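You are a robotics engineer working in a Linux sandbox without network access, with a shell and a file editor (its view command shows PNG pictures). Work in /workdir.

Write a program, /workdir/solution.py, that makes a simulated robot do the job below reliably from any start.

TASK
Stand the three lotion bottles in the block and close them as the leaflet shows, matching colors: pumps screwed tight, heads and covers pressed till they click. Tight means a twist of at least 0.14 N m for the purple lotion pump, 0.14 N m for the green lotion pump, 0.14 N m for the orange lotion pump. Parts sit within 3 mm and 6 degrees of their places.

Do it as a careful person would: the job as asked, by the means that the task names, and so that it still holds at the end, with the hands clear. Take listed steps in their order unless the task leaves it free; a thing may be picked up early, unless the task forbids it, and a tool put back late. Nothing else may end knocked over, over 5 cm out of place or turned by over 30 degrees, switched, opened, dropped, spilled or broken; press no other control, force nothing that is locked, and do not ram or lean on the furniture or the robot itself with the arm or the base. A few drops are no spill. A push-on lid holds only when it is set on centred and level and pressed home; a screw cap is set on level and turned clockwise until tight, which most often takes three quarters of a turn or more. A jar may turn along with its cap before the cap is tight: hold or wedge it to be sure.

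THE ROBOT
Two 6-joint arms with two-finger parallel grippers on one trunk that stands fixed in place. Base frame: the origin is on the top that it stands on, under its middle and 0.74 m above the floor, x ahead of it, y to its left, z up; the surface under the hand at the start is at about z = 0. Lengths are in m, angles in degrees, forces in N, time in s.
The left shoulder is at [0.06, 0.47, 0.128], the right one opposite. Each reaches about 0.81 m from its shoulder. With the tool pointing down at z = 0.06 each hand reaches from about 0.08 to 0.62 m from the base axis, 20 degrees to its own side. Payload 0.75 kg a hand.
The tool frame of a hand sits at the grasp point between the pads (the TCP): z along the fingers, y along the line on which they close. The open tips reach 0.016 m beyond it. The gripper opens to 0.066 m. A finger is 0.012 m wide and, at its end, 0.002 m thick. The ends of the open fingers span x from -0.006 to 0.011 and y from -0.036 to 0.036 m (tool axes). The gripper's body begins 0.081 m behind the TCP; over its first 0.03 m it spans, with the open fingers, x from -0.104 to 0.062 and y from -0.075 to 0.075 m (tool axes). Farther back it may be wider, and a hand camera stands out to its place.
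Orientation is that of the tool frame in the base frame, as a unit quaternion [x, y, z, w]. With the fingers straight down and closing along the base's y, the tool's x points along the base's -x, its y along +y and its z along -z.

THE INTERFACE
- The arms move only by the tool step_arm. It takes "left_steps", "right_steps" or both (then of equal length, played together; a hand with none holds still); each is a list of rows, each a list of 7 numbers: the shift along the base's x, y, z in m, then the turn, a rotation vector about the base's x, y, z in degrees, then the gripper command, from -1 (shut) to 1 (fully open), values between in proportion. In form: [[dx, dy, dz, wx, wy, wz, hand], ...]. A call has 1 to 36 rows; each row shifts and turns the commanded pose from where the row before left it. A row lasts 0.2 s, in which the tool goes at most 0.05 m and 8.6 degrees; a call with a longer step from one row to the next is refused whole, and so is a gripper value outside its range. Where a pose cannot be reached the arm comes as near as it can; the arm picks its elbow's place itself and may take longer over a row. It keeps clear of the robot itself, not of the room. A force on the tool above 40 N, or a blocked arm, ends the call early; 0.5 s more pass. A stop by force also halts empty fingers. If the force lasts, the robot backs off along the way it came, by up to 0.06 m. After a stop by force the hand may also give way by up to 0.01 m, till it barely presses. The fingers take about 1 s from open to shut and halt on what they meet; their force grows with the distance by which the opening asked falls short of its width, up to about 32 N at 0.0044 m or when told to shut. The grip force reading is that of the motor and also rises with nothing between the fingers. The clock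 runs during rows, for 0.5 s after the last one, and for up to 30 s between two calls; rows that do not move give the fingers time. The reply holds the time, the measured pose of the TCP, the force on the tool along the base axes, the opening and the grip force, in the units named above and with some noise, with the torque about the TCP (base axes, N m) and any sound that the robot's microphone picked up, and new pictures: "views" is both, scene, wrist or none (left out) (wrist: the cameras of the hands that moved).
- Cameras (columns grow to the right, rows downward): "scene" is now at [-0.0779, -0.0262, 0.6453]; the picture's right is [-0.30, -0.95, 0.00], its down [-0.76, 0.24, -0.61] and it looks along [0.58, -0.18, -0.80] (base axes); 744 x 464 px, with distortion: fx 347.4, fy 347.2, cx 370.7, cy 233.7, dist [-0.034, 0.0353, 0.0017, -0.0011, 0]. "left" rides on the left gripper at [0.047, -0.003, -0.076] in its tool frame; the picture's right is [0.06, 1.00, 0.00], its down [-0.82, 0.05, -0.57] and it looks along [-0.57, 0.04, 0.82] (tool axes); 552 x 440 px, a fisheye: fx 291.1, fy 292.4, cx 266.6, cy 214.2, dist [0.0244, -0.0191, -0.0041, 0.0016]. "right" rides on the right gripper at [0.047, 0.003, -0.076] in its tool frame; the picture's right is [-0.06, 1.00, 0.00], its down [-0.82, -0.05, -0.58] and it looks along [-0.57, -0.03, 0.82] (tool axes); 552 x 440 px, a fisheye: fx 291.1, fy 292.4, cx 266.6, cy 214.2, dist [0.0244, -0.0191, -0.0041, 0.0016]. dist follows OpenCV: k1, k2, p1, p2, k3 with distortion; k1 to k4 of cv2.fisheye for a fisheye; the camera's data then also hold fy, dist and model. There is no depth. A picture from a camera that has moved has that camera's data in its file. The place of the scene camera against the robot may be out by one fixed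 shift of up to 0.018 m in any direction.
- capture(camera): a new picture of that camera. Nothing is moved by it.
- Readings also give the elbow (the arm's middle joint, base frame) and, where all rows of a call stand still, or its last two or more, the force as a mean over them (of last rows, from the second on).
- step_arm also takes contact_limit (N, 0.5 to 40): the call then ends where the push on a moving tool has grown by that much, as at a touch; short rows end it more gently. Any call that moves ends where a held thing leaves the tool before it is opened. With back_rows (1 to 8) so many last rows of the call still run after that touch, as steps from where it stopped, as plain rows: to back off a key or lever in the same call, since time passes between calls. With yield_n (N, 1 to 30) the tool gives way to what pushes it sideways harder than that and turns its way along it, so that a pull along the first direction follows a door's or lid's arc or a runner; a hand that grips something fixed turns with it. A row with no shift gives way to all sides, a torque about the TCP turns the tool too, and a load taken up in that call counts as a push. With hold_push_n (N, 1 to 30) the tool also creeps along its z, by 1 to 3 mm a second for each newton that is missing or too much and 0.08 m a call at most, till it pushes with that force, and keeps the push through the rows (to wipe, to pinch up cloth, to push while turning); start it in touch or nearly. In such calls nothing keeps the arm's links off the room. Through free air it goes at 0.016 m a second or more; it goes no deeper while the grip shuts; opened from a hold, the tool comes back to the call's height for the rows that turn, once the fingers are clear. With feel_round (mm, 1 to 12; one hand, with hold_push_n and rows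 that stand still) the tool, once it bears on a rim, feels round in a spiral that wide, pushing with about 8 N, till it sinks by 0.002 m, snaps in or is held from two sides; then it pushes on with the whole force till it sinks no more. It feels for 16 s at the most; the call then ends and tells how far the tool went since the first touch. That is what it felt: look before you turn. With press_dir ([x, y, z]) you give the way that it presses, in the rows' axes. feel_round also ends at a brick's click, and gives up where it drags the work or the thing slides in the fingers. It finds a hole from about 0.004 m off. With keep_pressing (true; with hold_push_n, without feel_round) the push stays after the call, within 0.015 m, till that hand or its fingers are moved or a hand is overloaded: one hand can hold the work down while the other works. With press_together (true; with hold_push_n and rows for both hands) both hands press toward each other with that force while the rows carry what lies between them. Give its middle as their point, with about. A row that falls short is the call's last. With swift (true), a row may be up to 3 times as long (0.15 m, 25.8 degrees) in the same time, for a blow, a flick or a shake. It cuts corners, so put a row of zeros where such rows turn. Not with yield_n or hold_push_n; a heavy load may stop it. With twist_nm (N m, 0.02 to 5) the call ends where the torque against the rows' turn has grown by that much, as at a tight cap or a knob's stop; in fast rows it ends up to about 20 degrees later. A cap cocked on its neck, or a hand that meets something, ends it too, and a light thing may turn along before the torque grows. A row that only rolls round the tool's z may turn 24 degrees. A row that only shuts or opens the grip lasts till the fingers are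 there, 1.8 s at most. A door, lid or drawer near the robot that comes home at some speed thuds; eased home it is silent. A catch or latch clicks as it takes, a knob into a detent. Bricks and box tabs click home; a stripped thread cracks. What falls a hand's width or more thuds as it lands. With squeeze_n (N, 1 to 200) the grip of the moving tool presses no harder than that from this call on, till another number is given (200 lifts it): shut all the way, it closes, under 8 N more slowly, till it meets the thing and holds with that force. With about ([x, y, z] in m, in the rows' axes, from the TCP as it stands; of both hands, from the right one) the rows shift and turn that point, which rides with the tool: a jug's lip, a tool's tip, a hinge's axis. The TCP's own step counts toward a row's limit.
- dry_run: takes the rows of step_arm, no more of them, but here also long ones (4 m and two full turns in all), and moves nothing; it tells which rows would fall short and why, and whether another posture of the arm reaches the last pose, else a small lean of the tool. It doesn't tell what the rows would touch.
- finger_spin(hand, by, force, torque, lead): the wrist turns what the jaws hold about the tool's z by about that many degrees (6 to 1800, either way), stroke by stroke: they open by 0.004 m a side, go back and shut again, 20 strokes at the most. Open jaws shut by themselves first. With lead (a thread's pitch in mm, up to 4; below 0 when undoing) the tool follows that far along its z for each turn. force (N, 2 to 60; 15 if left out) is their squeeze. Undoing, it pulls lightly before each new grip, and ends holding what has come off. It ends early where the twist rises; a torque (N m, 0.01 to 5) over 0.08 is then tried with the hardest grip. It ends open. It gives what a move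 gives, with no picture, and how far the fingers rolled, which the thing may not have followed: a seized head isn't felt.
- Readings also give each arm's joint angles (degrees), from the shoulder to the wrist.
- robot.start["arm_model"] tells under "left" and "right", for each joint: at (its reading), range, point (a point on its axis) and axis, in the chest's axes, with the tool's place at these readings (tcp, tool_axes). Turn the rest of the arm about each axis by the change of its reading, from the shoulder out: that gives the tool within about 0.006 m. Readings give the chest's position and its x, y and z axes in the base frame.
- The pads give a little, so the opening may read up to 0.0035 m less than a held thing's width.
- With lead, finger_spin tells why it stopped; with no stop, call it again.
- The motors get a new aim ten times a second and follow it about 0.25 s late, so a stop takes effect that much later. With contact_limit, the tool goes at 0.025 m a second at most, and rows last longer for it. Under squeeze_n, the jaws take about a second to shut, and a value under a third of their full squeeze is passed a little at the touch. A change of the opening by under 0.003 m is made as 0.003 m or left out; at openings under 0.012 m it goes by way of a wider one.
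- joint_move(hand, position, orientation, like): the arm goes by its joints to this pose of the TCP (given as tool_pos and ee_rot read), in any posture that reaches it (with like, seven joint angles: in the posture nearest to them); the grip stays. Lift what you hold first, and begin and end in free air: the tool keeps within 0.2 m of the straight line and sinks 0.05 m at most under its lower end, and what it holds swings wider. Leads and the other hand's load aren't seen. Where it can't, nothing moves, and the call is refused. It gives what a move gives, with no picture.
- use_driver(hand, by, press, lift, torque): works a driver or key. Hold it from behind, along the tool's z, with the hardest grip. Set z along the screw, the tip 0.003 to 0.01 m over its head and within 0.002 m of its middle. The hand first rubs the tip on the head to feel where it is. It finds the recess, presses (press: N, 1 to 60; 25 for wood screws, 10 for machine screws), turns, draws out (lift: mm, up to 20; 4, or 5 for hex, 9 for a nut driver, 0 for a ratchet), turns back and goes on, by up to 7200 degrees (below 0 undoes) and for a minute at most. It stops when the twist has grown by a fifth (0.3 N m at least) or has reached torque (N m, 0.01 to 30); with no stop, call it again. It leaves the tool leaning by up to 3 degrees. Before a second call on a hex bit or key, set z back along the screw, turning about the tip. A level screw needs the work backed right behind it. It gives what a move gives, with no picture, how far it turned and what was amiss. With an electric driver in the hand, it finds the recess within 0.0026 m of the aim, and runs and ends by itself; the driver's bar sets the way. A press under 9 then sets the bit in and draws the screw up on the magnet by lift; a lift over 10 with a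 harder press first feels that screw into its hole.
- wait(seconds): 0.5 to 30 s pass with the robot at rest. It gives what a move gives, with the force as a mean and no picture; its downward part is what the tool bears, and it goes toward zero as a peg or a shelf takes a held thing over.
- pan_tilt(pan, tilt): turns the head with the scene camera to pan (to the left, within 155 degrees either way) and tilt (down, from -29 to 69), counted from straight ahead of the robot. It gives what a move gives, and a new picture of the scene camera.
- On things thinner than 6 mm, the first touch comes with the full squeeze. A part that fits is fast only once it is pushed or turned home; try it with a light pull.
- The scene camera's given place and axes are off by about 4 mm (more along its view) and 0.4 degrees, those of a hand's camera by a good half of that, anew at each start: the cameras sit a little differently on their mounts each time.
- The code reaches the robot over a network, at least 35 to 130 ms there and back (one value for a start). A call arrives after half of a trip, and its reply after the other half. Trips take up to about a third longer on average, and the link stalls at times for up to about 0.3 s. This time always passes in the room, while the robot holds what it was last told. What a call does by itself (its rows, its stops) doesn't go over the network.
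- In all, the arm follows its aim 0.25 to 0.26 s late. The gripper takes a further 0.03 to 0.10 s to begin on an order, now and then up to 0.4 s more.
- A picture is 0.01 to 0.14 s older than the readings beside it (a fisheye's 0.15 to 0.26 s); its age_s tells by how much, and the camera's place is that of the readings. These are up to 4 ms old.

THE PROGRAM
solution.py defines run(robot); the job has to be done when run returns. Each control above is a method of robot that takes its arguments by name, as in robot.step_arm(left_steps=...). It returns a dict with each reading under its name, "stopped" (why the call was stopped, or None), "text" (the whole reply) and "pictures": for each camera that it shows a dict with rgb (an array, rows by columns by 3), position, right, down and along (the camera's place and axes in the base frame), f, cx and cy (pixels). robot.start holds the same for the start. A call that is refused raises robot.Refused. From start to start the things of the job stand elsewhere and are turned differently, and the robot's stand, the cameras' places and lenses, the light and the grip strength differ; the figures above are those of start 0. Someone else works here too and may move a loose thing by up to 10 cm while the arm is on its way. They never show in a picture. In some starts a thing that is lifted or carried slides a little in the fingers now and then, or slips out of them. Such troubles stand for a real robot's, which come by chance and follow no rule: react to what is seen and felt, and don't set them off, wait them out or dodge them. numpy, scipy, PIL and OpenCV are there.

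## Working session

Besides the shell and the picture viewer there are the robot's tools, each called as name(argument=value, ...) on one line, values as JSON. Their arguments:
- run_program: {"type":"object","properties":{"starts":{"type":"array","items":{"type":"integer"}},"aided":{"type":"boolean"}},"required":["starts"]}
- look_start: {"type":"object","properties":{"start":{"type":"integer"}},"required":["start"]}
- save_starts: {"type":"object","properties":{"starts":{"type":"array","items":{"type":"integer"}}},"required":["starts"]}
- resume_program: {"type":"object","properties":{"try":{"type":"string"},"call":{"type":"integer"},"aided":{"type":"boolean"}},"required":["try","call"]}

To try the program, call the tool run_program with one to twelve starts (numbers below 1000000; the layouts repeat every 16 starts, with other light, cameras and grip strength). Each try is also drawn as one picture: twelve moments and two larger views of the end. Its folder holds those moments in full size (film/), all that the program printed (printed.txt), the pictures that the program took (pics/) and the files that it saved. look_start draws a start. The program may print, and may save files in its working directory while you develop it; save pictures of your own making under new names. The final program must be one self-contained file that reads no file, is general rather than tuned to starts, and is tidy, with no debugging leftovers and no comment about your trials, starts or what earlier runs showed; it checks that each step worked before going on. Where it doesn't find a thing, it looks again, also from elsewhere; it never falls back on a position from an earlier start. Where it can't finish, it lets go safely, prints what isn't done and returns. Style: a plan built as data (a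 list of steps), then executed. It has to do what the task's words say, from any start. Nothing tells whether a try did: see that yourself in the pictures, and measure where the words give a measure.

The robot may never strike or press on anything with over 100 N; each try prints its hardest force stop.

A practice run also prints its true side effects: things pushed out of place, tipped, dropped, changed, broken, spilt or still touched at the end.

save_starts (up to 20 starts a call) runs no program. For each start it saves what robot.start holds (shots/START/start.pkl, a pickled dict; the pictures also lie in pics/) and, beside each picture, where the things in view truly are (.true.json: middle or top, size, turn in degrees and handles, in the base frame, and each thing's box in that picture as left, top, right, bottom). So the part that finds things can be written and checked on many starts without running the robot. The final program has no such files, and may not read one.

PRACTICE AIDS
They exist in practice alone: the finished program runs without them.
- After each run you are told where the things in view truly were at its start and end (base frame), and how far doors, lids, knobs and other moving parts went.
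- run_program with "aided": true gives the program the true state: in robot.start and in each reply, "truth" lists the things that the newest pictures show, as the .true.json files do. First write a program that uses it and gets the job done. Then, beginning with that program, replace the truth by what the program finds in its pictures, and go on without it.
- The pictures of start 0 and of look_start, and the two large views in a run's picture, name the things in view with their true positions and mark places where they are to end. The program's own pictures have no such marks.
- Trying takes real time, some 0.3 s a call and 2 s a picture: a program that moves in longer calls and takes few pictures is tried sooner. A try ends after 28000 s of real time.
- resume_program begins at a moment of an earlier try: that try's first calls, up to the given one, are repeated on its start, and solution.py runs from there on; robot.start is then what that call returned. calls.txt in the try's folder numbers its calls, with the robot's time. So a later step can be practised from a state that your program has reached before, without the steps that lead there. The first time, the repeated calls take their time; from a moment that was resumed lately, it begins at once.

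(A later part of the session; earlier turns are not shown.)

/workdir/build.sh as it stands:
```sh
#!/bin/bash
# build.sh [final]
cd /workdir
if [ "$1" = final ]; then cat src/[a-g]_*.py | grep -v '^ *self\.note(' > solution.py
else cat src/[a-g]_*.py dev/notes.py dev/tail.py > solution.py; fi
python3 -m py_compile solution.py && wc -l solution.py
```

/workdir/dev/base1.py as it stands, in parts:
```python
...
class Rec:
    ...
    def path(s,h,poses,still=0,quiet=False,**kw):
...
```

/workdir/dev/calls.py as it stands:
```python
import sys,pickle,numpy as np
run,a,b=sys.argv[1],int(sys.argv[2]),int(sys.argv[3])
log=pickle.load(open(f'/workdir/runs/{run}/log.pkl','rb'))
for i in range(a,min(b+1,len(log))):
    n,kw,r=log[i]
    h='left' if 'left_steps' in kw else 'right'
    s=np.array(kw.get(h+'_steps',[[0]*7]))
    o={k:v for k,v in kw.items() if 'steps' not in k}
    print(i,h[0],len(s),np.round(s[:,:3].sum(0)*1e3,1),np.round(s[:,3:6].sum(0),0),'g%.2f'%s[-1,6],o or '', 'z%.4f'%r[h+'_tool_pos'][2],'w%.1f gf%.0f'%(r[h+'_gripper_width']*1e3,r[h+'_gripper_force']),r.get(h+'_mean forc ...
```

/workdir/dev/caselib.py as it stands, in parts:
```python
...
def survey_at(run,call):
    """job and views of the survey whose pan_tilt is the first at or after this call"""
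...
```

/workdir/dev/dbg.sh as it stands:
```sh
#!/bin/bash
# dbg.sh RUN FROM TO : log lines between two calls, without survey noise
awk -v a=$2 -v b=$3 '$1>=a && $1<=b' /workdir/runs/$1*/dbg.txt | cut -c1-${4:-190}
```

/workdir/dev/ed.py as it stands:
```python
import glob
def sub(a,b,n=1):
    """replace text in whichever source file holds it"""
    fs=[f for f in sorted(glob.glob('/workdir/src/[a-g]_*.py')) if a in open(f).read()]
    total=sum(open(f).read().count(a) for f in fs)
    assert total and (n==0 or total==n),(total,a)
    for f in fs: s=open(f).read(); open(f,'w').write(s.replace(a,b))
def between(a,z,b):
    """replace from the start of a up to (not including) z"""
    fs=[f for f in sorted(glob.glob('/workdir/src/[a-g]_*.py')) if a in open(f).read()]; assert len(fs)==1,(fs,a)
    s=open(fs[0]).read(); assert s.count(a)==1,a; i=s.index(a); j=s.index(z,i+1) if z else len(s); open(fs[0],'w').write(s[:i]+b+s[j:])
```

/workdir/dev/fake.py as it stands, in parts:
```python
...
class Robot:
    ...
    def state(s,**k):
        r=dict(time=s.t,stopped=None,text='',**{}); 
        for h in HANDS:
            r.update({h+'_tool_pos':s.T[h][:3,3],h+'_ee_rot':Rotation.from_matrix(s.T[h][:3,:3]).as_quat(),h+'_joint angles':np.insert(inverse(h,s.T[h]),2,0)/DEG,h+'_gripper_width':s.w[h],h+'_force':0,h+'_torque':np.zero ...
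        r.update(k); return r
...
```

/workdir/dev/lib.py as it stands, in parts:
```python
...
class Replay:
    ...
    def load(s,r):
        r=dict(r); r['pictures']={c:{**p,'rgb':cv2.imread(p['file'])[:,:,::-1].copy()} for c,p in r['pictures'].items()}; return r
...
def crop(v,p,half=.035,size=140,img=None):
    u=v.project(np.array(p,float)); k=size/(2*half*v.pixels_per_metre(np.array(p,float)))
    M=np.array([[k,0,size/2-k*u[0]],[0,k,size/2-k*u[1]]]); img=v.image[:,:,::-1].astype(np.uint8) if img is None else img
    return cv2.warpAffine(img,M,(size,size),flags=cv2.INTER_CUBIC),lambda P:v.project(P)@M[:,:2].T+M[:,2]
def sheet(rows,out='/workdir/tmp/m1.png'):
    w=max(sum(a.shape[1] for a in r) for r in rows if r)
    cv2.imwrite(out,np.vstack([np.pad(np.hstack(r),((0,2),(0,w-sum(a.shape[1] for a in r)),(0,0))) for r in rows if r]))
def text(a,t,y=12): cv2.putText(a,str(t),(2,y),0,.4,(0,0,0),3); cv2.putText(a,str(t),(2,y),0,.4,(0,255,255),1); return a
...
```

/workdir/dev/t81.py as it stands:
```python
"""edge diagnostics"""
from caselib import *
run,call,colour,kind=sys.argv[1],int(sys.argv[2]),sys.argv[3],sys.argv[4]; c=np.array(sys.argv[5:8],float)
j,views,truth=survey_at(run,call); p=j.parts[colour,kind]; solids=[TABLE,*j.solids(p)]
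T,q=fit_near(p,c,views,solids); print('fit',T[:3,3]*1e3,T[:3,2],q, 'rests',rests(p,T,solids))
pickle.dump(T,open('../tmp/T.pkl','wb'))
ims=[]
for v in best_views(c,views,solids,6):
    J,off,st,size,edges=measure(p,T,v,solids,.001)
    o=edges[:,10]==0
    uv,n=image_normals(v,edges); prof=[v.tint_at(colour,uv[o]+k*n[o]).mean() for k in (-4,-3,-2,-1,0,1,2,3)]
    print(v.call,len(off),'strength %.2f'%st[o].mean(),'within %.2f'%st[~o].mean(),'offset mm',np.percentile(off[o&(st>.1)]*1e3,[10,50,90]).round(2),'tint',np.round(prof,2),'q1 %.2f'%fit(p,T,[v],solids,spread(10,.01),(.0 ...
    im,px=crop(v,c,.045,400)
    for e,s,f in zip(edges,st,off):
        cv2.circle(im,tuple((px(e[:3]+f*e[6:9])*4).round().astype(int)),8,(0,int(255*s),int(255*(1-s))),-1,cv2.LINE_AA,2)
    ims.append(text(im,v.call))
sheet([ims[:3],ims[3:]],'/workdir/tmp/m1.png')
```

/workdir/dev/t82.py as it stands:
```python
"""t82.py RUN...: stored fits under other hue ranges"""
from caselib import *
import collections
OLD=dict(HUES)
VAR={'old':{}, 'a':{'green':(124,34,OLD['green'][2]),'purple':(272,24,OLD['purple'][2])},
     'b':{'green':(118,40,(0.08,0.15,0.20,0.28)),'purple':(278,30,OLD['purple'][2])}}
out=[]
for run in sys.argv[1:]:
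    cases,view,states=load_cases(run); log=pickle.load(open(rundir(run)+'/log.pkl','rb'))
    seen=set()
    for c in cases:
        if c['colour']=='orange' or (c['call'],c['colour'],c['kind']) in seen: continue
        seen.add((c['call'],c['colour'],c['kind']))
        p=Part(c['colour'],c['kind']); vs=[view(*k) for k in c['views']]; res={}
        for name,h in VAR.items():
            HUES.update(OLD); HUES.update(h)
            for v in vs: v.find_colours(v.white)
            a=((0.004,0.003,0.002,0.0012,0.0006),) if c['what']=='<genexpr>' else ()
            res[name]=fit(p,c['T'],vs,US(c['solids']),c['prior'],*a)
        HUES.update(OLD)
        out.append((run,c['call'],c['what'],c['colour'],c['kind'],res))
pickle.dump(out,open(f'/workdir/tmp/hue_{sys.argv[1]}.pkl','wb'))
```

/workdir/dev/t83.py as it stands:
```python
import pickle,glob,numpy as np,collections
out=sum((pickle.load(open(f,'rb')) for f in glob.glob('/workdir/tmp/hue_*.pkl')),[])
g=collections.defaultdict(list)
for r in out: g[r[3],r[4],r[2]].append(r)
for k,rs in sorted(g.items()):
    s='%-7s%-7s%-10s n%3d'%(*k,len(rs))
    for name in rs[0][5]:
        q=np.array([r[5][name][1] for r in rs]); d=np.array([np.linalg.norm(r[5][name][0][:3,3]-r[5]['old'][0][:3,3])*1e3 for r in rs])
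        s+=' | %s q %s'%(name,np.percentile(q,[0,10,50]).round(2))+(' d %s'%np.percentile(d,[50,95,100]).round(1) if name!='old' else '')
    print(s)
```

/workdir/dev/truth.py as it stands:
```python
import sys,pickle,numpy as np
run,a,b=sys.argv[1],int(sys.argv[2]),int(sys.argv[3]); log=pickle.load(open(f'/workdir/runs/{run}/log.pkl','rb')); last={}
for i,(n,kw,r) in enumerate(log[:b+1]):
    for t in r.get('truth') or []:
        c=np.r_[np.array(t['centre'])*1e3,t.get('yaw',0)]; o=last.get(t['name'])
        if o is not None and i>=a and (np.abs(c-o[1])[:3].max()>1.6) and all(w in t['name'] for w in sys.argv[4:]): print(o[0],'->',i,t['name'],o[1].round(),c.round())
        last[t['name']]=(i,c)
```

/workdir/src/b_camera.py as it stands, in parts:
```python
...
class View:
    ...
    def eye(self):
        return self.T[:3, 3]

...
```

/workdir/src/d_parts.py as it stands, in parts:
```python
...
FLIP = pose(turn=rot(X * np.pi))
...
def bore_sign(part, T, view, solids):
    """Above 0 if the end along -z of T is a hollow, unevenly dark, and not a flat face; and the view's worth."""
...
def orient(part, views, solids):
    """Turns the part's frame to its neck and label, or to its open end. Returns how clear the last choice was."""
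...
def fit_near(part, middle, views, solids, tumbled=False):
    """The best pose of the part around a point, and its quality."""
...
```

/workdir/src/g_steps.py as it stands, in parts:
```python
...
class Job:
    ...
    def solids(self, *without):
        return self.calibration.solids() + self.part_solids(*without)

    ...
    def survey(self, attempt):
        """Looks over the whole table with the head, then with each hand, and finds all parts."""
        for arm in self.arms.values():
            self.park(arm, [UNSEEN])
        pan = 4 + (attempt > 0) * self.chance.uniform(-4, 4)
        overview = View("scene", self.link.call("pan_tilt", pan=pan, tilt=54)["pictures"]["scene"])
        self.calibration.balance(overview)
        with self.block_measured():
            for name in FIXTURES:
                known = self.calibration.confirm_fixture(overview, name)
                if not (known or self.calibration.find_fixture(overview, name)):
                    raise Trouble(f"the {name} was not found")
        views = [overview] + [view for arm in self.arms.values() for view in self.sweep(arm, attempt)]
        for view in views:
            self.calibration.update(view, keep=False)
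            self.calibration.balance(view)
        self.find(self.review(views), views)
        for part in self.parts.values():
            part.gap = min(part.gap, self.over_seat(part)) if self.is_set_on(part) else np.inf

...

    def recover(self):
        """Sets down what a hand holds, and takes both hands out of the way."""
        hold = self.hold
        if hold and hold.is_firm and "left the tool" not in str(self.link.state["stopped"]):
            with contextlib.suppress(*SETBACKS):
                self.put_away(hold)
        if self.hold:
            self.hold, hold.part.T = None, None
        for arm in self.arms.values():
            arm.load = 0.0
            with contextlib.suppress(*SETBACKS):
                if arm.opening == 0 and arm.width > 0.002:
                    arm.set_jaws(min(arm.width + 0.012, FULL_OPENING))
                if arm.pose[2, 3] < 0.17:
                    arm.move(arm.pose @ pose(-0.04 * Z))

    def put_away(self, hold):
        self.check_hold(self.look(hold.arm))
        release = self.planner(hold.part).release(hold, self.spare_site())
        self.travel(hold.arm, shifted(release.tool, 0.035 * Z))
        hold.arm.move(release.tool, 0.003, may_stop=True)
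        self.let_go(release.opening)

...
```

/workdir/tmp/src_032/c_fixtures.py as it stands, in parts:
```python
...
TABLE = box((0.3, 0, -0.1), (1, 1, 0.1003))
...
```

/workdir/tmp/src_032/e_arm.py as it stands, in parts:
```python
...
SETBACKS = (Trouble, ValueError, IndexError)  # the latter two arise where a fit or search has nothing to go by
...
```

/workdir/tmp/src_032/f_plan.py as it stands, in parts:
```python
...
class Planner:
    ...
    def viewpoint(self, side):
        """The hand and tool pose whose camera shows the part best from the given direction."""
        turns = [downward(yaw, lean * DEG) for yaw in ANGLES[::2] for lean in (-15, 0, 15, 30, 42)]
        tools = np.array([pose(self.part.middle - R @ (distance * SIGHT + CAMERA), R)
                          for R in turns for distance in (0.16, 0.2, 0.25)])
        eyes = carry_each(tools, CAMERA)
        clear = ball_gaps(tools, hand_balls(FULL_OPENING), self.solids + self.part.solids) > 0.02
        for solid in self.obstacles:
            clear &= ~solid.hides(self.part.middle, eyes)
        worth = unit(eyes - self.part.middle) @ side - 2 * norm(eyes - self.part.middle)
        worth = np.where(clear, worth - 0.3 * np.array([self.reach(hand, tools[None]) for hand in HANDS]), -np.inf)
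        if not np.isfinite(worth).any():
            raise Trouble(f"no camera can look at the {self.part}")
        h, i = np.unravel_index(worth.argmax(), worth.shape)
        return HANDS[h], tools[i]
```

```bash
cd /workdir; grep -n "found orange head\|found green head" runs/033_*/dbg.txt | cut -c1-130; grep "purple cover\|trouble in execute" runs/033_start136/dbg.txt | cut -c1-175 | tail -42; for s in 132 141; do grep -m1 -B3 "refit orange cover" runs/033_start$s/dbg.txt | cut -c1-140;  python3 dev/truth.py 033_start$s 0 75 orange cover | head -3; done
```

```text
runs/033_start132/dbg.txt:50:49 found green head q0.85 m1.0 [196.5 320.8 19.6] tilt 1
runs/033_start132/dbg.txt:56:51 found orange head q0.64 m1.0 [279.5 -50.8 18.9] tilt 1
runs/033_start132/dbg.txt:181:158 found green head q0.75 m1.0 [130.3 200.0 9.1] tilt 1
runs/033_start132/dbg.txt:190:163 found orange head q0.67 m1.0 [219.4 1.1 19.1] tilt 0
runs/033_start136/dbg.txt:52:51 found green head q0.69 m1.0 [146.4 204.5 9.3] tilt 2
runs/033_start136/dbg.txt:61:56 found orange head q0.66 m1.0 [253.6 -45.0 18.8] tilt 1
runs/033_start136/dbg.txt:209:198 found green head q0.82 m1.0 [209.2 53.1 19.4] tilt 2
runs/033_start136/dbg.txt:218:203 found orange head q0.55 m0.9 [528.2 339.9 9.1] tilt 3
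runs/033_start141/dbg.txt:56:56 found green head q0.87 m1.0 [182.0 325.4 19.1] tilt 1
runs/033_start141/dbg.txt:60:56 found orange head q0.68 m1.0 [195.9 -16.2 19.2] tilt 2
runs/033_start141/dbg.txt:214:191 found green head q0.81 m0.9 [532.2 338.7 8.5] tilt 2
runs/033_start141/dbg.txt:218:191 found orange head q0.64 m0.9 [549.8 -210.1 9.1] tilt 2
725 hold purple cover q0.34 tool axes [0.0 0.2 -0.1][-0.0 0.1 0.0] w28.3
727 hold purple cover q0.48 tool axes [0.2 0.3 -0.1][-0.0 0.1 -0.0] w28.3
741 refit purple cover q0.06 [0.9 -0.3 0.0][-0.1 0.0 0.0]
741    trouble in execute : the purple cover is not where it should be
787 confirm purple cover q0.79 [7.3 -0.6 0.9][1.3 0.5 -0.0]
787 t1977 ===== place purple cover
787 route purple cover left lean 51 w30 o48 c0.53  -> seat
789 refit purple cover q0.81 [-0.4 1.9 -0.1][-0.7 0.0 -0.4]
797 hold purple cover q0.68 tool axes [-0.1 0.0 -0.6][-0.0 -0.2 -0.0] w28.8
800 hold purple cover q0.59 tool axes [0.4 -0.0 0.2][0.0 0.0 0.0] w28.8
806 hold purple cover q0.29 tool axes [-0.5 -0.2 -0.3][-0.0 -0.0 -0.0] w28.8
806 hold purple cover q0.73 tool axes [-2.3 0.1 6.1][-0.0 0.0 0.0] w28.8
808 hold purple cover q0.55 tool axes [0.1 0.1 -0.3][-0.0 0.1 -0.0] w28.8
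815 hold purple cover q0.48 tool axes [1.5 0.3 0.6][0.1 -0.1 0.0] w28.6
815 hold purple cover q0.65 tool axes [0.8 0.0 3.1][-0.0 -0.0 -0.0] w28.6
815 hold purple cover q0.75 tool axes [7.4 -0.2 -1.4][-0.0 22.4 0.1] w28.6
817 hold purple cover q0.46 tool axes [0.1 0.1 0.4][0.0 -0.1 -0.0] w28.6
817 hold purple cover q0.65 tool axes [-6.6 0.3 9.6][0.0 -0.0 0.0] w28.6
819 hold purple cover q0.68 tool axes [0.0 0.2 -0.0][0.0 -0.2 0.0] w28.6
823    trouble in execute : the purple cover does not go in
824 hold purple cover q0.62 tool axes [0.1 -0.0 -0.0][0.0 -0.2 0.0] w28.6
872 confirm purple cover q0.12 [0.1 -3.4 -1.5][1.7 -0.2 -0.2]
881 found purple cover q0.61 m0.4 [227.0 186.2 29.0] tilt 179
881 t2261 ===== place purple cover
881 route purple cover left lean -38 w30 o48 c0.16  -> [230.0 200.0 25.4] up0
884 refit purple cover q0.28 [1.3 -0.2 -0.1][0.2 0.1 0.0]
895 hold purple cover q0.48 tool axes [0.4 0.1 0.5][-0.0 0.3 -0.0] w29.1
895 hold purple cover q0.65 tool axes [-1.3 0.1 2.8][-0.0 0.0 -0.0] w29.1
897 hold purple cover q0.59 tool axes [-0.0 0.1 -0.0][-0.1 0.1 -0.0] w29.1
897 hold purple cover q0.86 tool axes [2.5 0.0 -3.1][-0.1 -0.0 -0.0] w29.1
903 refit purple cover q0.77 [-2.5 2.2 0.5][0.1 -0.0 -0.0]
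903 route purple cover left lean 52 w30 o48 c0.34  -> seat
906 refit purple cover q0.77 [0.6 1.3 0.1][-0.2 0.1 -0.3]
914 hold purple cover q0.55 tool axes [-0.5 -0.0 -0.5][-0.1 -0.0 -0.0] w28.6
917 hold purple cover q0.56 tool axes [0.3 0.2 -0.0][0.1 -0.1 0.0] w28.6
917 hold purple cover q0.76 tool axes [-1.4 0.2 5.9][0.0 -0.0 -0.0] w28.6
919 hold purple cover q0.53 tool axes [0.1 -0.0 -0.3][0.0 0.0 -0.0] w28.6
926 t2379 felt purple cover 0 [-2.1 -1.5 -4.6][-0.6 0.5 0.6] F [2.0, -0.2, 6.7] T [-0.19, -0.15, 0.11] heard None | None
929 refit purple cover q0.74 [-0.1 0.5 0.4][-0.2 -0.1 0.1]
929 t2384 ===== press purple cover
938 t2405 press purple cover 15 [0.3 0.3 -2.6][-0.3 -0.5 0.1] F [-1.7, -0.1, 16.3] T [0.09, 0.02, 0.03] heard snap | None
986 confirm purple cover q0.70 [0.1 0.3 0.5][-0.9 -0.1 -1.3]
52    travel left [300.0 420.0 250.0] [1.8 1.3 -0.3][-0.6 0.7 0.3]
53    travel right [216.1 -205.0 75.3] [-1.3 -0.3 -0.1][-0.1 0.2 -0.3]
54    look 1 bl 108/163 bo 48/51 ra 46/69 stray [-0.1 0.0 0.1][0.0 0.0 0.0]
54 refit orange cover q0.01 [0.3 -0.2 0.0][0.0 0.0 -0.0]
52 -> 53 orange pump cover [ 215. -197.   28.  -76.] [ 244. -205.   28.  -76.]
56 route orange cover right lean 14 w30 o48 c0.07  -> seat
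58    travel right [184.1 -294.6 64.9] [1.7 -0.3 2.8][-0.0 -0.1 0.2]
59    look 0 bo 0/9 ra 0/2 stray [0.0 0.0 0.0][0.0 0.0 0.0]
59 refit orange cover q0.45 [0.1 -0.4 0.1][0.1 -0.0 0.2]
63 -> 64 orange pump cover [ 176. -295.   18.    4.] [ 175. -294.   53.    4.]
65 -> 66 orange pump cover [ 175. -294.   53.    4.] [ 501. -378.   52. -146.]
68 -> 69 orange pump cover [ 502. -379.   51. -146.] [ 499. -379.   21. -146.]
```

```bash
cd /workdir && sh dev/dbg.sh 033_start136 714 742 150 | grep -v " look "; sh dev/dbg.sh 033_start136 797 830 150 | grep -v " look "; python3 dev/truth.py 033_start136 714 830 purple cover | cut -c1-130; python3 dev/calls.py 033_start136 800 823 | cut -c1-220
```

```text
714 t1795 felt green cover 0 [-1.2 -2.0 -5.3][-0.7 0.3 0.6] F [-1.4, 1.4, 1.0] T [-0.08, -0.02, 0.06] heard snap | stopped in row 10 (left hand): it s
716    move [-0.3 0.0 0.5][0.0 0.3 -0.5] [-6.1, 4.4, -1.7]
717 refit green cover q0.82 [0.5 -0.3 1.1][0.1 0.2 0.0]
717 t1800 ===== press green cover
717 t1800 ===== place purple cover
717 route purple cover right lean -2 w30 o48 c0.01  -> [230.0 -10.0 25.4] up0
718    travel left [300.0 420.0 250.0] [2.1 -1.2 -3.4][-0.0 -0.3 0.4]
719    travel right [331.7 -264.4 61.7] [1.0 -0.8 0.6][0.5 0.1 -0.2]
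720 refit purple cover q0.33 [0.2 1.1 0.0][0.1 0.0 0.2]
721    move [-0.9 0.4 1.8][0.5 -0.3 0.3] [1.0, 0.8, 2.7]
721    settle 0 [-0.9 0.4 1.8][0.5 -0.3 0.3]
722    move [-0.6 0.6 -0.7][-0.1 -0.1 -0.1] [0.8, 0.5, 1.7]
722    settle 0 [-0.6 0.6 0.9][-0.1 -0.1 -0.1]
724    move [0.6 0.0 0.3][-0.1 0.1 0.0] [-0.2, 1.1, -4.0]
725 hold purple cover q0.34 tool axes [0.0 0.2 -0.1][-0.0 0.1 0.0] w28.3
726    travel right [230.1 -5.0 68.9] [2.1 -0.2 1.2][0.2 -0.3 0.2]
727 hold purple cover q0.48 tool axes [0.2 0.3 -0.1][-0.0 0.1 -0.0] w28.3
727 release lean 0 c0.00 q [69.2 30.9 75.6 1.4 74.1 -18.8]
728    move [0.3 0.6 1.3][0.2 -0.2 -0.4] [0.9, 0.3, 0.8]
729    move [-0.2 1.2 1.6][0.2 -0.2 -0.0] [-0.2, -0.2, 1.7]
737    settle 8 [1.3 0.8 1.2][0.5 -0.0 0.2]
738    move [1.2 -1.0 1.1][0.3 0.0 -0.0] [-0.2, 2.6, 10.5]
740    move [0.5 1.3 1.7][0.4 -0.3 0.0] [0.0, -0.5, -3.6]
741 refit purple cover q0.06 [0.9 -0.3 0.0][-0.1 0.0 0.0]
741    trouble in execute : the purple cover is not where it should be
742    move [-0.3 -0.6 -2.1][-0.1 0.0 -0.0] [-0.5, -0.1, -2.8]
797 hold purple cover q0.68 tool axes [-0.1 0.0 -0.6][-0.0 -0.2 -0.0] w28.8
799    travel left [358.1 180.4 175.1] [1.5 -1.3 -1.2][-0.3 0.4 -0.1]
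800 hold purple cover q0.59 tool axes [0.4 -0.0 0.2][0.0 0.0 0.0] w28.8
800 release lean -38 c0.64 q [33.7 -3.7 113.4 32.2 48.8 118.4]
800 refit purple head q0.00 [0.0 0.0 0.0][0.0 0.0 0.0]
801    move [0.3 1.5 0.7][-0.0 0.0 0.3] [3.4, -2.3, 0.7]
802    move [1.6 -4.8 17.5][-2.0 -1.5 0.7] [-0.9, 2.2, 21.1]
803    trouble in settle : the left hand could not be brought into place
804    move [-3.9 2.7 -9.3][1.3 1.2 -0.9] [0.2, 0.3, -1.9]
805    travel left [364.2 179.4 175.0] [-2.0 1.0 0.4][0.3 0.2 0.1]
806 hold purple cover q0.29 tool axes [-0.5 -0.2 -0.3][-0.0 -0.0 -0.0] w28.8
806 hold purple cover q0.73 tool axes [-2.3 0.1 6.1][-0.0 0.0 0.0] w28.8
807    travel left [363.5 182.1 181.2] [0.0 -0.2 -0.8][0.0 -0.5 -0.3]
808 hold purple cover q0.55 tool axes [0.1 0.1 -0.3][-0.0 0.1 -0.0] w28.8
808 release lean -38 c0.58 q [28.0 8.9 96.1 35.1 77.9 84.4]
808 refit purple head q0.00 [0.0 0.0 0.0][0.0 0.0 0.0]
809    move [-0.2 0.5 -2.6][0.2 0.9 0.5] [-2.9, 1.4, -1.2]
810    move [1.3 -2.6 12.5][-1.6 -0.6 0.9] [-0.2, 2.6, 18.5]
811    trouble in settle : the left hand could not be brought into place
812    move [0.9 3.7 -3.6][0.6 -0.3 -0.5] [0.6, -0.8, -3.6]
814    travel left [354.0 167.0 180.9] [1.0 0.7 -0.4][-0.5 -0.0 0.4]
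815 hold purple cover q0.48 tool axes [1.5 0.3 0.6][0.1 -0.1 0.0] w28.6
815 hold purple cover q0.65 tool axes [0.8 0.0 3.1][-0.0 -0.0 -0.0] w28.6
815 hold purple cover q0.75 tool axes [7.4 -0.2 -1.4][-0.0 22.4 0.1] w28.6
816    travel left [360.9 163.6 180.1] [-0.8 -0.9 1.0][-0.0 0.1 -0.5]
817 hold purple cover q0.46 tool axes [0.1 0.1 0.4][0.0 -0.1 -0.0] w28.6
817 hold purple cover q0.65 tool axes [-6.6 0.3 9.6][0.0 -0.0 0.0] w28.6
818    travel left [363.4 179.1 191.1] [-0.2 -1.2 -0.9][0.5 -0.2 -0.2]
819 hold purple cover q0.68 tool axes [0.0 0.2 -0.0][0.0 -0.2 0.0] w28.6
819 release lean -16 c0.16 q [38.2 11.3 84.0 11.2 85.4 96.0]
819 refit purple head q0.00 [0.0 0.0 0.0][0.0 0.0 0.0]
820    move [-0.2 0.6 -0.6][0.2 0.1 0.3] [4.7, -3.5, 1.5]
821    move [0.6 -2.4 8.2][-1.0 -0.3 0.2] [1.1, 0.1, 18.6]
822    trouble in settle : the left hand could not be brought into place
823    move [0.6 1.2 -3.1][0.3 0.4 -0.6] [0.3, -0.5, -2.2]
823    trouble in execute : the purple cover does not go in
824 hold purple cover q0.62 tool axes [0.1 -0.0 -0.0][0.0 -0.2 0.0] w28.6
826    travel left [228.4 193.5 84.9] [2.2 1.3 0.5][-0.3 0.2 0.6]
827    move [-0.9 -1.0 -0.6][0.2 -0.0 0.2] [0.7, -1.1, 2.1]
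829    move [0.8 -0.4 1.1][-0.5 -0.2 0.1] [0.3, 0.6, -2.7]
723 -> 724 purple pump cover [ 327. -270.   15.    1.] [ 328. -270.   50.    1.]
725 -> 726 purple pump cover [ 328. -270.   51.    1.] [228. -10.  61.   0.]
727 -> 728 purple pump cover [228. -10.  61.   0.] [226.  -9.  59.  -1.]
728 -> 729 purple pump cover [226.  -9.  59.  -1.] [226.  -9.  32.   0.]
730 -> 731 purple pump cover [226.  -9.  32.   0.] [224. -10.  29.   0.]
733 -> 734 purple pump cover [225. -10.  31.   0.] [226.  -9.  28.   0.]
734 -> 735 purple pump cover [226.  -9.  28.   0.] [226. -11.  28.   0.]
735 -> 736 purple pump cover [226. -11.  28.   0.] [226. -10.  31.   0.]
737 -> 738 purple pump cover [227.  -9.  31.   0.] [227. -11.  26.   0.]
738 -> 739 purple pump cover [227. -11.  26.   0.] [233. -11.  26.   0.]
795 -> 796 purple pump cover [232. -11.  26.   0.] [233. -12.  64.   0.]
797 -> 798 purple pump cover [233. -12.  65.   0.] [285.  70. 162. 113.]
798 -> 799 purple pump cover [285.  70. 162. 113.] [ 357.  172.  165. -157.]
800 -> 801 purple pump cover [ 357.  173.  165. -157.] [ 355.  175.  163. -157.]
801 -> 802 purple pump cover [ 355.  175.  163. -157.] [ 357.  169.  155. -154.]
802 -> 803 purple pump cover [ 357.  169.  155. -154.] [ 356.  171.  155. -154.]
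803 -> 804 purple pump cover [ 356.  171.  155. -154.] [ 352.  174.  157. -155.]
804 -> 805 purple pump cover [ 352.  174.  157. -155.] [353. 175. 166. 153.]
806 -> 807 purple pump cover [353. 175. 166. 153.] [356. 176. 172. 167.]
808 -> 809 purple pump cover [356. 176. 172. 167.] [355. 177. 166. 168.]
809 -> 810 purple pump cover [355. 177. 166. 168.] [357. 173. 156. 169.]
811 -> 812 purple pump cover [357. 174. 156. 169.] [357. 178. 168. 168.]
812 -> 813 purple pump cover [357. 178. 168. 168.] [342. 185. 174.  57.]
813 -> 814 purple pump cover [342. 185. 174.  57.] [355. 175. 172. -27.]
815 -> 816 purple pump cover [355. 175. 171. -27.] [355. 167. 170.  16.]
817 -> 818 purple pump cover [355. 167. 170.  16.] [357. 176. 179. 159.]
819 -> 820 purple pump cover [357. 176. 179. 159.] [356. 177. 176. 160.]
820 -> 821 purple pump cover [356. 177. 176. 160.] [357. 174. 160. 160.]
822 -> 823 purple pump cover [357. 175. 160. 160.] [358. 176. 177. 159.]
824 -> 825 purple pump cover [358. 176. 177. 159.] [273. 170. 133.  68.]
825 -> 826 purple pump cover [273. 170. 133.  68.] [226. 198.  74.   3.]
826 -> 827 purple pump cover [226. 198.  74.   3.] [223. 196.  38.   2.]
827 -> 828 purple pump cover [223. 196.  38.   2.] [222. 186.  28.   6.]
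800 l 2 [0. 0. 0.] [0. 0. 0.] g-1.00 {'views': 'wrist'} z0.1664 w28.8 gf33 [-1.06, -0.29, 0.89] [-0.05, -0.07, 0.07]   pic
801 l 5 [-3.   1.9  8.6] [-1. -2.  0.] g-1.00  z0.1642 w28.8 gf33 [4.29, -2.27, 0.54] [0.03, 0.17, -0.06]   
802 l 8 [ -0.6  -3.1 -36.4] [ 1.  2. -1.] g-1.00  z0.1570 w28.8 gf33 [-2.13, 3.32, 19.7] [0.05, 0.2, -0.1]   
803 l 4 [-1.3  1.9  6. ] [0. 0. 0.] g-1.00  z0.1566 w28.8 gf33 [1.1, 0.88, 15.86] [-0.18, -0.15, 0.12]   
804 l 5 [ 2.5 -0.9 28.1] [-1. -2.  0.] g-1.00  z0.1582 w28.8 gf33 [0.13, -0.1, -2.87] [-0.07, 0.03, 0.01]   
805 l 13 [ 9.8  4.1 -2.2] [  3.   6. -52.] g-1.00  z0.1679 w28.8 gf33 [-4.86, 1.91, -1.54] [-0.02, -0.09, 0.09]   
806 l 2 [0. 0. 0.] [0. 0. 0.] g-1.00 {'views': 'wrist'} z0.1680 w28.8 gf33 [-4.75, 2.25, -1.53] [-0.07, -0.1, 0.09]   pic
807 l 7 [-2.6  2.1 13.7] [-2. -2. 15.] g-1.00  z0.1722 w28.8 gf33 [5.22, -2.69, 0.5] [0.07, 0.08, -0.12]   
808 l 2 [0. 0. 0.] [0. 0. 0.] g-1.00 {'views': 'wrist'} z0.1722 w28.8 gf33 [4.84, -2.49, 0.45] [0.06, 0.08, -0.09]   pic
809 l 5 [  0.9  -0.7 -17. ] [1. 2. 0.] g-1.00  z0.1667 w28.8 gf33 [-2.25, 1.02, 0.19] [-0.07, -0.1, 0.07]   
810 l 7 [ -0.8  -0.9 -22.3] [-1. -1. -1.] g-1.00  z0.1568 w28.8 gf33 [0.01, 2.98, 18.36] [0.1, 0.33, -0.12]   
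811 l 4 [0.  1.7 6.3] [0. 0. 0.] g-1.00  z0.1567 w28.8 gf33 [-0.5, 1.05, 10.18] [-0.23, -0.03, 0.12]   
812 l 6 [ 2.  -0.6 33.5] [-1. -3.  0.] g-1.00  z0.1686 w28.8 gf33 [0.0, -0.25, -2.9] [-0.06, -0.12, 0.09]   
813 l 24 [-8.1  2.3  3. ] [  15.  -37. -103.] g-1.00  z0.1852 w28.6 gf33 [-2.7, 3.3, -2.1] [-0.07, -0.04, 0.01]   
814 l 23 [  8.  -19.9   3.5] [ 45. -10. -80.] g-1.00  z0.1904 w28.6 gf33 [0.7, -0.13, 0.95] [-0.11, 0.0, -0.1]   
815 l 2 [0. 0. 0.] [0. 0. 0.] g-1.00 {'views': 'wrist'} z0.1901 w28.6 gf33 [0.6, -0.32, 1.27] [-0.14, 0.01, -0.06]   pic
816 l 13 [ 5.7 -2.3 -3.1] [-24.   7.  42.] g-1.00  z0.1851 w28.6 gf32 [-4.31, 5.13, -2.51] [-0.08, -0.09, -0.04]   
817 l 2 [0. 0. 0.] [0. 0. 0.] g-1.00 {'views': 'wrist'} z0.1852 w28.6 gf33 [-4.03, 4.72, -2.08] [-0.07, -0.11, -0.07]   pic
818 l 32 [-2.5 19.1 12.5] [-22.  -2. 141.] g-1.00  z0.1867 w28.6 gf33 [4.58, -3.86, 1.07] [0.11, 0.11, -0.01]   
819 l 2 [0. 0. 0.] [0. 0. 0.] g-1.00 {'views': 'wrist'} z0.1866 w28.6 gf33 [4.58, -3.91, 1.18] [0.15, 0.07, 0.0]   pic
820 l 5 [-0.3  0.9 -5.1] [-0.  1.  0.] g-1.00  z0.1829 w28.6 gf33 [4.99, -4.13, 1.4] [0.1, 0.1, 0.0]   
821 l 7 [  1.4  -2.2 -38.9] [ 1.  2. -1.] g-1.00  z0.1671 w28.6 gf33 [1.98, -0.08, 17.98] [0.08, 0.23, -0.02]   
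822 l 4 [0.3 0.4 6. ] [0. 0. 0.] g-1.00  z0.1669 w28.6 gf33 [0.57, 1.25, 10.19] [-0.09, -0.02, 0.02]   
823 l 7 [ 0.6 -0.1 39.3] [-2. -2.  0.] g-1.00  z0.1839 w28.6 gf33 [-0.32, -0.33, -2.58] [-0.12, -0.08, 0.02]   
```

```bash
cd /workdir && sh dev/dbg.sh 033_start141 56 78 150 | grep -v " look "; python3 dev/truth.py 033_start141 56 80 orange cover | cut -c1-130; grep "orange cover" runs/033_start141/dbg.txt | cut -c1-120 | tail -14
```

```text
56 found purple cover q0.74 m1.0 [447.8 -220.0 27.8] tilt 1
56 found purple head q0.77 m1.0 [231.6 74.7 19.2] tilt 1
56 found purple pump q0.79 m1.0 [182.6 -195.3 26.3] tilt 90
56 found purple bottle q0.69 m0.8 [435.6 200.6 45.4] tilt 0
56 found green cover q0.77 m1.0 [310.5 -227.0 27.8] tilt 0
56 found green head q0.87 m1.0 [182.0 325.4 19.1] tilt 1
56 found green pump q0.80 m1.0 [404.7 75.9 25.7] tilt 91
56 found green bottle q0.66 m0.8 [228.7 248.7 45.9] tilt 0
56 found orange cover q0.75 m1.0 [175.4 -293.0 17.7] tilt 1
56 found orange head q0.68 m1.0 [195.9 -16.2 19.2] tilt 2
56 found orange pump q0.52 m1.0 [336.4 -110.1 85.8] tilt 0
56 found orange bottle q0.76 m1.3 [339.7 264.3 45.8] tilt 0
56 ##### surveyed
56 route orange cover right lean 14 w30 o48 c0.07  -> seat
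58    travel right [184.1 -294.6 64.9] [1.7 -0.3 2.8][-0.0 -0.1 0.2]
59 refit orange cover q0.45 [0.1 -0.4 0.1][0.1 -0.0 0.2]
60    move [-0.4 0.3 -1.4][0.1 -0.1 -0.4] [0.4, -0.1, 2.4]
60    settle 0 [-0.4 0.3 -1.4][0.1 -0.1 -0.4]
61    move [-0.2 0.3 1.1][-0.1 0.3 0.2] [1.0, 0.6, 2.2]
62    settle 1 [-0.1 -0.6 -0.6][0.1 -0.3 0.1]
64    move [-1.2 -0.0 -0.0][0.1 -0.1 0.2] [-0.2, -0.1, -4.5]
65 hold orange cover q0.34 tool axes [-0.2 -0.0 -0.2][0.0 -0.0 -0.0] w28.6
66    travel right [500.4 -379.8 61.9] [0.5 0.4 0.4][-0.1 0.5 -0.0]
67 hold orange cover q0.40 tool axes [-0.0 0.1 -0.1][0.0 -0.0 -0.0] w28.6
67 release lean 15 c0.02 q [13.3 15.2 104.4 -3.5 44.5 -5.1]
68    move [0.6 -0.0 2.6][-0.1 -0.6 -0.4] [3.8, 1.4, -1.2]
69    move [-1.3 0.1 -1.0][-0.0 0.4 -0.1] [0.0, -0.8, 2.0]
70    settle 1 [-0.3 -0.5 -0.1][-0.0 0.1 0.1]
71    move [-0.3 -0.6 1.0][0.2 -0.6 0.0] [0.1, -0.3, 8.1]
73    move [1.7 1.6 3.4][0.1 -0.3 0.1] [-0.5, 0.0, -2.6]
74 refit orange cover q0.23 [-0.3 -0.3 0.1][0.1 -0.3 -0.1]
75    move [0.6 -0.4 -0.6][0.3 0.0 -0.1] [-0.2, -0.5, -2.7]
75 route orange head right lean 8 w17 o35 c0.01  -> seat
76    travel right [193.6 -19.4 69.3] [0.9 -0.8 0.5][0.3 -0.3 -0.1]
77 refit orange head q0.58 [0.1 0.2 -0.1][0.0 0.0 0.0]
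78    move [-1.2 -0.4 0.0][-0.0 0.3 -0.2] [1.1, -1.0, 0.2]
78    settle 0 [-1.2 -0.4 0.0][-0.0 0.3 -0.2]
63 -> 64 orange pump cover [ 176. -295.   18.    4.] [ 175. -294.   53.    4.]
65 -> 66 orange pump cover [ 175. -294.   53.    4.] [ 501. -378.   52. -146.]
68 -> 69 orange pump cover [ 502. -379.   51. -146.] [ 499. -379.   21. -146.]
70 -> 71 orange pump cover [ 500. -379.   21. -146.] [ 500. -379.   18. -146.]
67 hold orange cover q0.40 tool axes [-0.0 0.1 -0.1][0.0 -0.0 -0.0] w28.6
74 refit orange cover q0.23 [-0.3 -0.3 0.1][0.1 -0.3 -0.1]
191 found orange cover q0.48 m1.0 [499.1 -380.3 18.2] tilt 1
597 t1689 ===== place orange cover
597 route orange cover right lean 8 w30 o48 c0.00  -> seat
600 refit orange cover q0.31 [-0.2 0.1 0.1][0.0 -0.0 0.3]
607 hold orange cover q0.46 tool axes [-0.9 0.3 -0.5][-0.0 -0.2 0.0] w28.6
609 hold orange cover q0.54 tool axes [0.0 -0.1 -0.2][-0.0 -0.0 -0.0] w28.6
618 t1747 felt orange cover 0 [0.5 -0.8 0.0][1.0 -0.2 -0.3] F [0.8, 2.2, 15.6] T [-0.18, 0.19, 0.0] heard None | None
621 refit orange cover q0.59 [0.1 -0.4 0.2][0.3 -0.1 -0.0]
621 t1752 ===== press orange cover
631 t1769 press orange cover 15 [0.4 0.3 0.3][0.4 -0.1 -0.1] F [-0.7, 1.1, 17.4] T [-0.26, 0.21, 0.01] heard None | None
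634 t1775 press orange cover 23 [0.1 1.6 -0.4][1.2 -0.3 -0.3] F [-1.6, -1.5, 25.1] T [-0.31, 0.23, 0.06] heard snap | No
681 confirm orange cover q0.67 [0.4 -0.1 0.4][1.5 1.5 1.1]
```

```bash
cd /workdir && grep "found purple cover\|confirm purple cover\|##### " runs/033_start136/dbg.txt | cut -c1-120; grep -n "pan_tilt" runs/033_start136/calls.txt | cut -c1-60; grep -n "pan_tilt" runs/033_start141/calls.txt | cut -c1-60; cd dev; OMP_NUM_THREADS=1 python3 t81.py 033_start141 100 orange cover .499 -.380 .018 2>/dev/null
```

```text
51 found purple cover q0.66 m1.4 [331.6 -270.7 16.0] tilt 88
56 ##### surveyed
198 found purple cover q0.67 m0.0 [331.7 -270.6 15.9] tilt 92
203 ##### surveyed
787 confirm purple cover q0.79 [7.3 -0.6 0.9][1.3 0.5 -0.0]
787 ##### surveyed
872 confirm purple cover q0.12 [0.1 -3.4 -1.5][1.7 -0.2 -0.2]
881 found purple cover q0.61 m0.4 [227.0 186.2 29.0] tilt 179
881 ##### surveyed
986 confirm purple cover q0.70 [0.1 0.3 0.5][-0.9 -0.1 -1.3]
986 ##### surveyed
4:4 9.1 s pan_tilt
148:148 374.1 s pan_tilt
744:744 1856.5 s pan_tilt
833:833 2099.3 s pan_tilt
941:941 2412.1 s pan_tilt
4:4 8.5 s pan_tilt
132:132 410.7 s pan_tilt
637:637 1782.7 s pan_tilt
fit [ 498.92 -380.05   18.11] [-0.02  0.01  1.  ] 0.4834111699037413 rests True
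181 49 strength 0.83 within 0.41 offset mm [-0.22 -0.    0.36] tint [1.   1.   1.   0.97 0.75 0.44 0.32 0.3 ] q1 0.78 [0.94 0.99 1.07]
184 49 strength 0.39 within 0.29 offset mm [-0.65 -0.04  0.29] tint [1.   1.   1.   0.98 0.86 0.59 0.37 0.31] q1 0.37 [0.94 0.99 1.07]
179 49 strength 0.47 within 0.42 offset mm [-0.29 -0.03  0.25] tint [1.   1.   1.   1.   0.94 0.67 0.44 0.36] q1 0.46 [0.94 0.99 1.07]
173 45 strength 0.41 within 0.44 offset mm [-0.48 -0.11  0.12] tint [1.   1.   1.   1.   0.91 0.63 0.38 0.3 ] q1 0.40 [0.93 0.99 1.07]
171 48 strength 0.40 within 0.44 offset mm [-0.49  0.01  0.43] tint [1.   1.   1.   1.   0.96 0.69 0.42 0.32] q1 0.42 [0.94 0.99 1.07]
157 47 strength 0.35 within 0.46 offset mm [-0.92 -0.2   0.07] tint [1.   1.   1.   1.   0.96 0.73 0.47 0.36] q1 0.37 [0.94 0.99 1.07]
```

```bash
cd /workdir/dev && cat > t88.py <<'EOF'
"""t88.py RUN CALL colour kind x y z: open-end evidence per view"""
from caselib import *
run,call,colour,kind=sys.argv[1],int(sys.argv[2]),sys.argv[3],sys.argv[4]; c=np.array(sys.argv[5:8],float)
j,views,truth=survey_at(run,call); p=j.parts[colour,kind]; solids=[TABLE,*j.solids(p)]
T,q=fit_near(p,c,views,solids); print('fit',T[:3,3]*1e3,T[:3,2],q); p.T=T; rows=[]
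for name,turn in (('-z',np.eye(4)),('+z',FLIP)):
    ims=[]
    r=sorted(((*bore_sign(p,T@turn,v,solids),i) for i,v in enumerate(views)),key=lambda x:-x[1])[:5]
    print(name,[(views[i].call,round(s,2),round(w,2)) for s,w,i in r if w])
    for s,w,i in r:
        im,px=crop(views[i],c,.04,240); ims.append(text(im,'%d %s %.1f w%.1f'%(views[i].call,name,s,w)))
    rows.append(ims)
print('clarity',orient(p,views,solids),p.T[:3,2])
sheet(rows,'/workdir/tmp/m1.png')
EOF
OMP_NUM_THREADS=1 python3 t88.py 033_start136 140 purple cover .3317 -.2706 .016; sh dbg.sh 033_start136 188 199 120 | grep travel
```

```text
fit [ 331.98 -270.32   16.67] [-0.01  1.   -0.02] 0.5608966765557732
-z [(195, np.float64(5.49), np.float64(1.49)), (187, np.float64(0.94), np.float64(0.27))]
+z [(198, np.float64(4.12), np.float64(0.93)), (159, np.float64(2.09), np.float64(0.33)), (175, np.float64(1.86), np.float64(0.33)), (177, np.float64(0.33), np.float64(0.22)), (173, np.float64(1.69), np.float64(0.1))]
clarity 0.059123436339708735 [-0.01  1.   -0.02]
188    travel right [470.0 -270.0 190.0] [-2.1 -2.4 1.4][0.3 0.0 -0.2]
190    travel right [420.0 -120.0 190.0] [-0.3 -1.0 0.6][0.2 0.2 0.0]
193    travel right [300.0 -420.0 250.0] [3.0 3.5 0.8][-0.2 0.8 0.7]
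194    travel right [331.7 -336.9 41.9] [-1.1 0.4 0.7][0.3 0.4 -0.1]
197    travel right [331.7 -213.4 58.2] [1.1 -0.5 0.7][-0.1 0.1 0.2]
199    travel right [300.0 -420.0 250.0] [-0.5 1.9 -2.5][-0.3 0.2 -0.2]
```

View /workdir/tmp/m1.png

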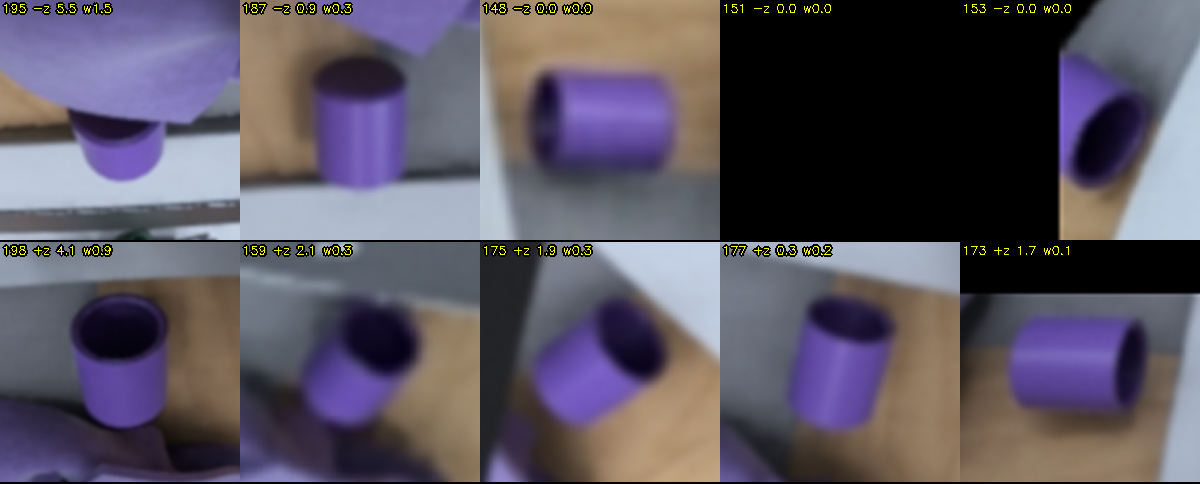

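```bash
cd /workdir && cat > tmp/e1.py <<'EOF'
import sys; sys.path.insert(0,'/workdir/dev')
from ed import *
between('    def recover(self):', '        for arm in self.arms.values():\n            arm.load = 0.0', '''    def recover(self):
        """Sets down what a hand holds, to be searched for anew, and takes both hands out of the way."""
        if hold := self.hold:
            if hold.is_firm and "left the tool" not in str(self.link.state["stopped"]):
                with contextlib.suppress(*SETBACKS):
                    self.put_away(hold)
            self.hold, hold.part.T = None, None
''')
sub('''        """The hand and tool pose whose camera shows the part best from the given direction."""''',
    '''        """The hand and tool pose, well above the table, whose camera shows the part best from the given direction."""''')
sub('''                          for R in turns for distance in (0.16, 0.2, 0.25)])
''','''                          for R in turns for distance in (0.16, 0.19, 0.22, 0.25)])
        tools = tools[tools[:, 2, 3] > 0.07]
''')
EOF
python3 tmp/e1.py && ./build.sh && rm tmp/hue_*.pkl && cd dev && python3 - <<'EOF'
s=open('t82.py').read()
i=s.index("VAR="); k=s.index("out=[]")
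s=s[:i]+"""VAR={'old':{}, 'a':{'orange':(27,8,(0.12,0.25,0.52,0.66))}, 'b':{'orange':(27,8,(0.12,0.25,0.56,0.72))}}
"""+s[k:]
s=s.replace("c['colour']=='orange' or","c['colour']!='orange' or")
open('t82.py','w').write(s)
EOF
export OMP_NUM_THREADS=1; (python3 t82.py 033_start141 032_start135 032_start130 032_start137 032_start128 032_start129 033_start136 & python3 t82.py 032_start138 032_start139 032_start131 032_start132 032_start133 032_start134; wait); python3 t83.py; python3 - <<'EOF'
import pickle
for r in pickle.load(open('/workdir/tmp/hue_033_start141.pkl','rb')):
    if r[0].startswith('033') and r[5]['old'][1]<.5: print(r[:5],[round(v[1],2) for v in r[5].values()])
EOF
```

```text
2221 solution.py
orange bottle <genexpr>  n 34 | old q [0.4  0.51 0.58] | a q [0.35 0.47 0.54] d [0.  0.1 0.2] | b q [0.34 0.44 0.51] d [0.  0.2 0.6]
orange bottle refit      n 47 | old q [0.05 0.58 0.66] | a q [0.05 0.56 0.63] d [0.  0.1 0.1] | b q [0.05 0.5  0.6 ] d [0.  0.2 0.3]
orange cover  <genexpr>  n 32 | old q [0.34 0.48 0.58] | a q [0.3  0.46 0.54] d [0.  0.1 0.2] | b q [0.26 0.41 0.5 ] d [0.  0.1 0.5]
orange cover  refit      n 32 | old q [0.23 0.45 0.64] | a q [0.34 0.41 0.61] d [0.  0.1 0.1] | b q [0.35 0.4  0.56] d [0.  0.1 0.1]
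orange head   <genexpr>  n 30 | old q [0.53 0.57 0.67] | a q [0.48 0.51 0.6 ] d [0.  0.  0.1] | b q [0.4  0.47 0.55] d [0.  0.1 0.1]
orange head   refit      n 43 | old q [0.   0.18 0.64] | a q [0.   0.16 0.6 ] d [0.  0.1 0.1] | b q [0.   0.16 0.52] d [0.  0.1 0.1]
orange pump   <genexpr>  n 34 | old q [0.38 0.47 0.61] | a q [0.37 0.46 0.56] d [0.  0.1 0.4] | b q [0.37 0.45 0.53] d [0.  0.2 0.5]
orange pump   refit      n103 | old q [0.18 0.44 0.63] | a q [0.17 0.42 0.59] d [0.  0.1 2.1] | b q [0.16 0.41 0.55] d [0.  0.2 1.5]
('033_start141', 59, 'refit', 'orange', 'cover') [0.45, 0.4, 0.35]
('033_start141', 65, '<genexpr>', 'orange', 'cover') [0.34, 0.3, 0.26]
('033_start141', 67, '<genexpr>', 'orange', 'cover') [0.4, 0.44, 0.38]
('033_start141', 74, 'refit', 'orange', 'cover') [0.23, 0.34, 0.35]
('033_start141', 90, 'refit', 'orange', 'head') [0.46, 0.56, 0.55]
('033_start141', 260, 'refit', 'orange', 'pump') [0.39, 0.37, 0.37]
('033_start141', 266, '<genexpr>', 'orange', 'pump') [0.38, 0.37, 0.37]
('033_start141', 268, '<genexpr>', 'orange', 'pump') [0.47, 0.44, 0.42]
('033_start141', 279, 'refit', 'orange', 'pump') [0.42, 0.4, 0.37]
('033_start141', 281, 'refit', 'orange', 'pump') [0.47, 0.46, 0.46]
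('033_start141', 293, 'refit', 'orange', 'pump') [0.48, 0.48, 0.48]
('033_start141', 303, 'refit', 'orange', 'pump') [0.42, 0.41, 0.41]
('033_start141', 313, 'refit', 'orange', 'pump') [0.48, 0.48, 0.48]
('033_start141', 480, 'refit', 'orange', 'head') [0.47, 0.53, 0.5]
('033_start141', 489, 'refit', 'orange', 'pump') [0.41, 0.39, 0.38]
('033_start141', 600, 'refit', 'orange', 'cover') [0.31, 0.41, 0.4]
('033_start141', 607, '<genexpr>', 'orange', 'cover') [0.46, 0.46, 0.38]
('033_start141', 609, 'refit', 'orange', 'head') [0.24, 0.24, 0.24]
('033_start136', 414, '<genexpr>', 'orange', 'pump') [0.45, 0.43, 0.4]
('033_start136', 417, '<genexpr>', 'orange', 'pump') [0.49, 0.47, 0.45]
('033_start136', 423, 'refit', 'orange', 'pump') [0.18, 0.17, 0.16]
('033_start136', 657, 'refit', 'orange', 'head') [0.46, 0.44, 0.44]
```

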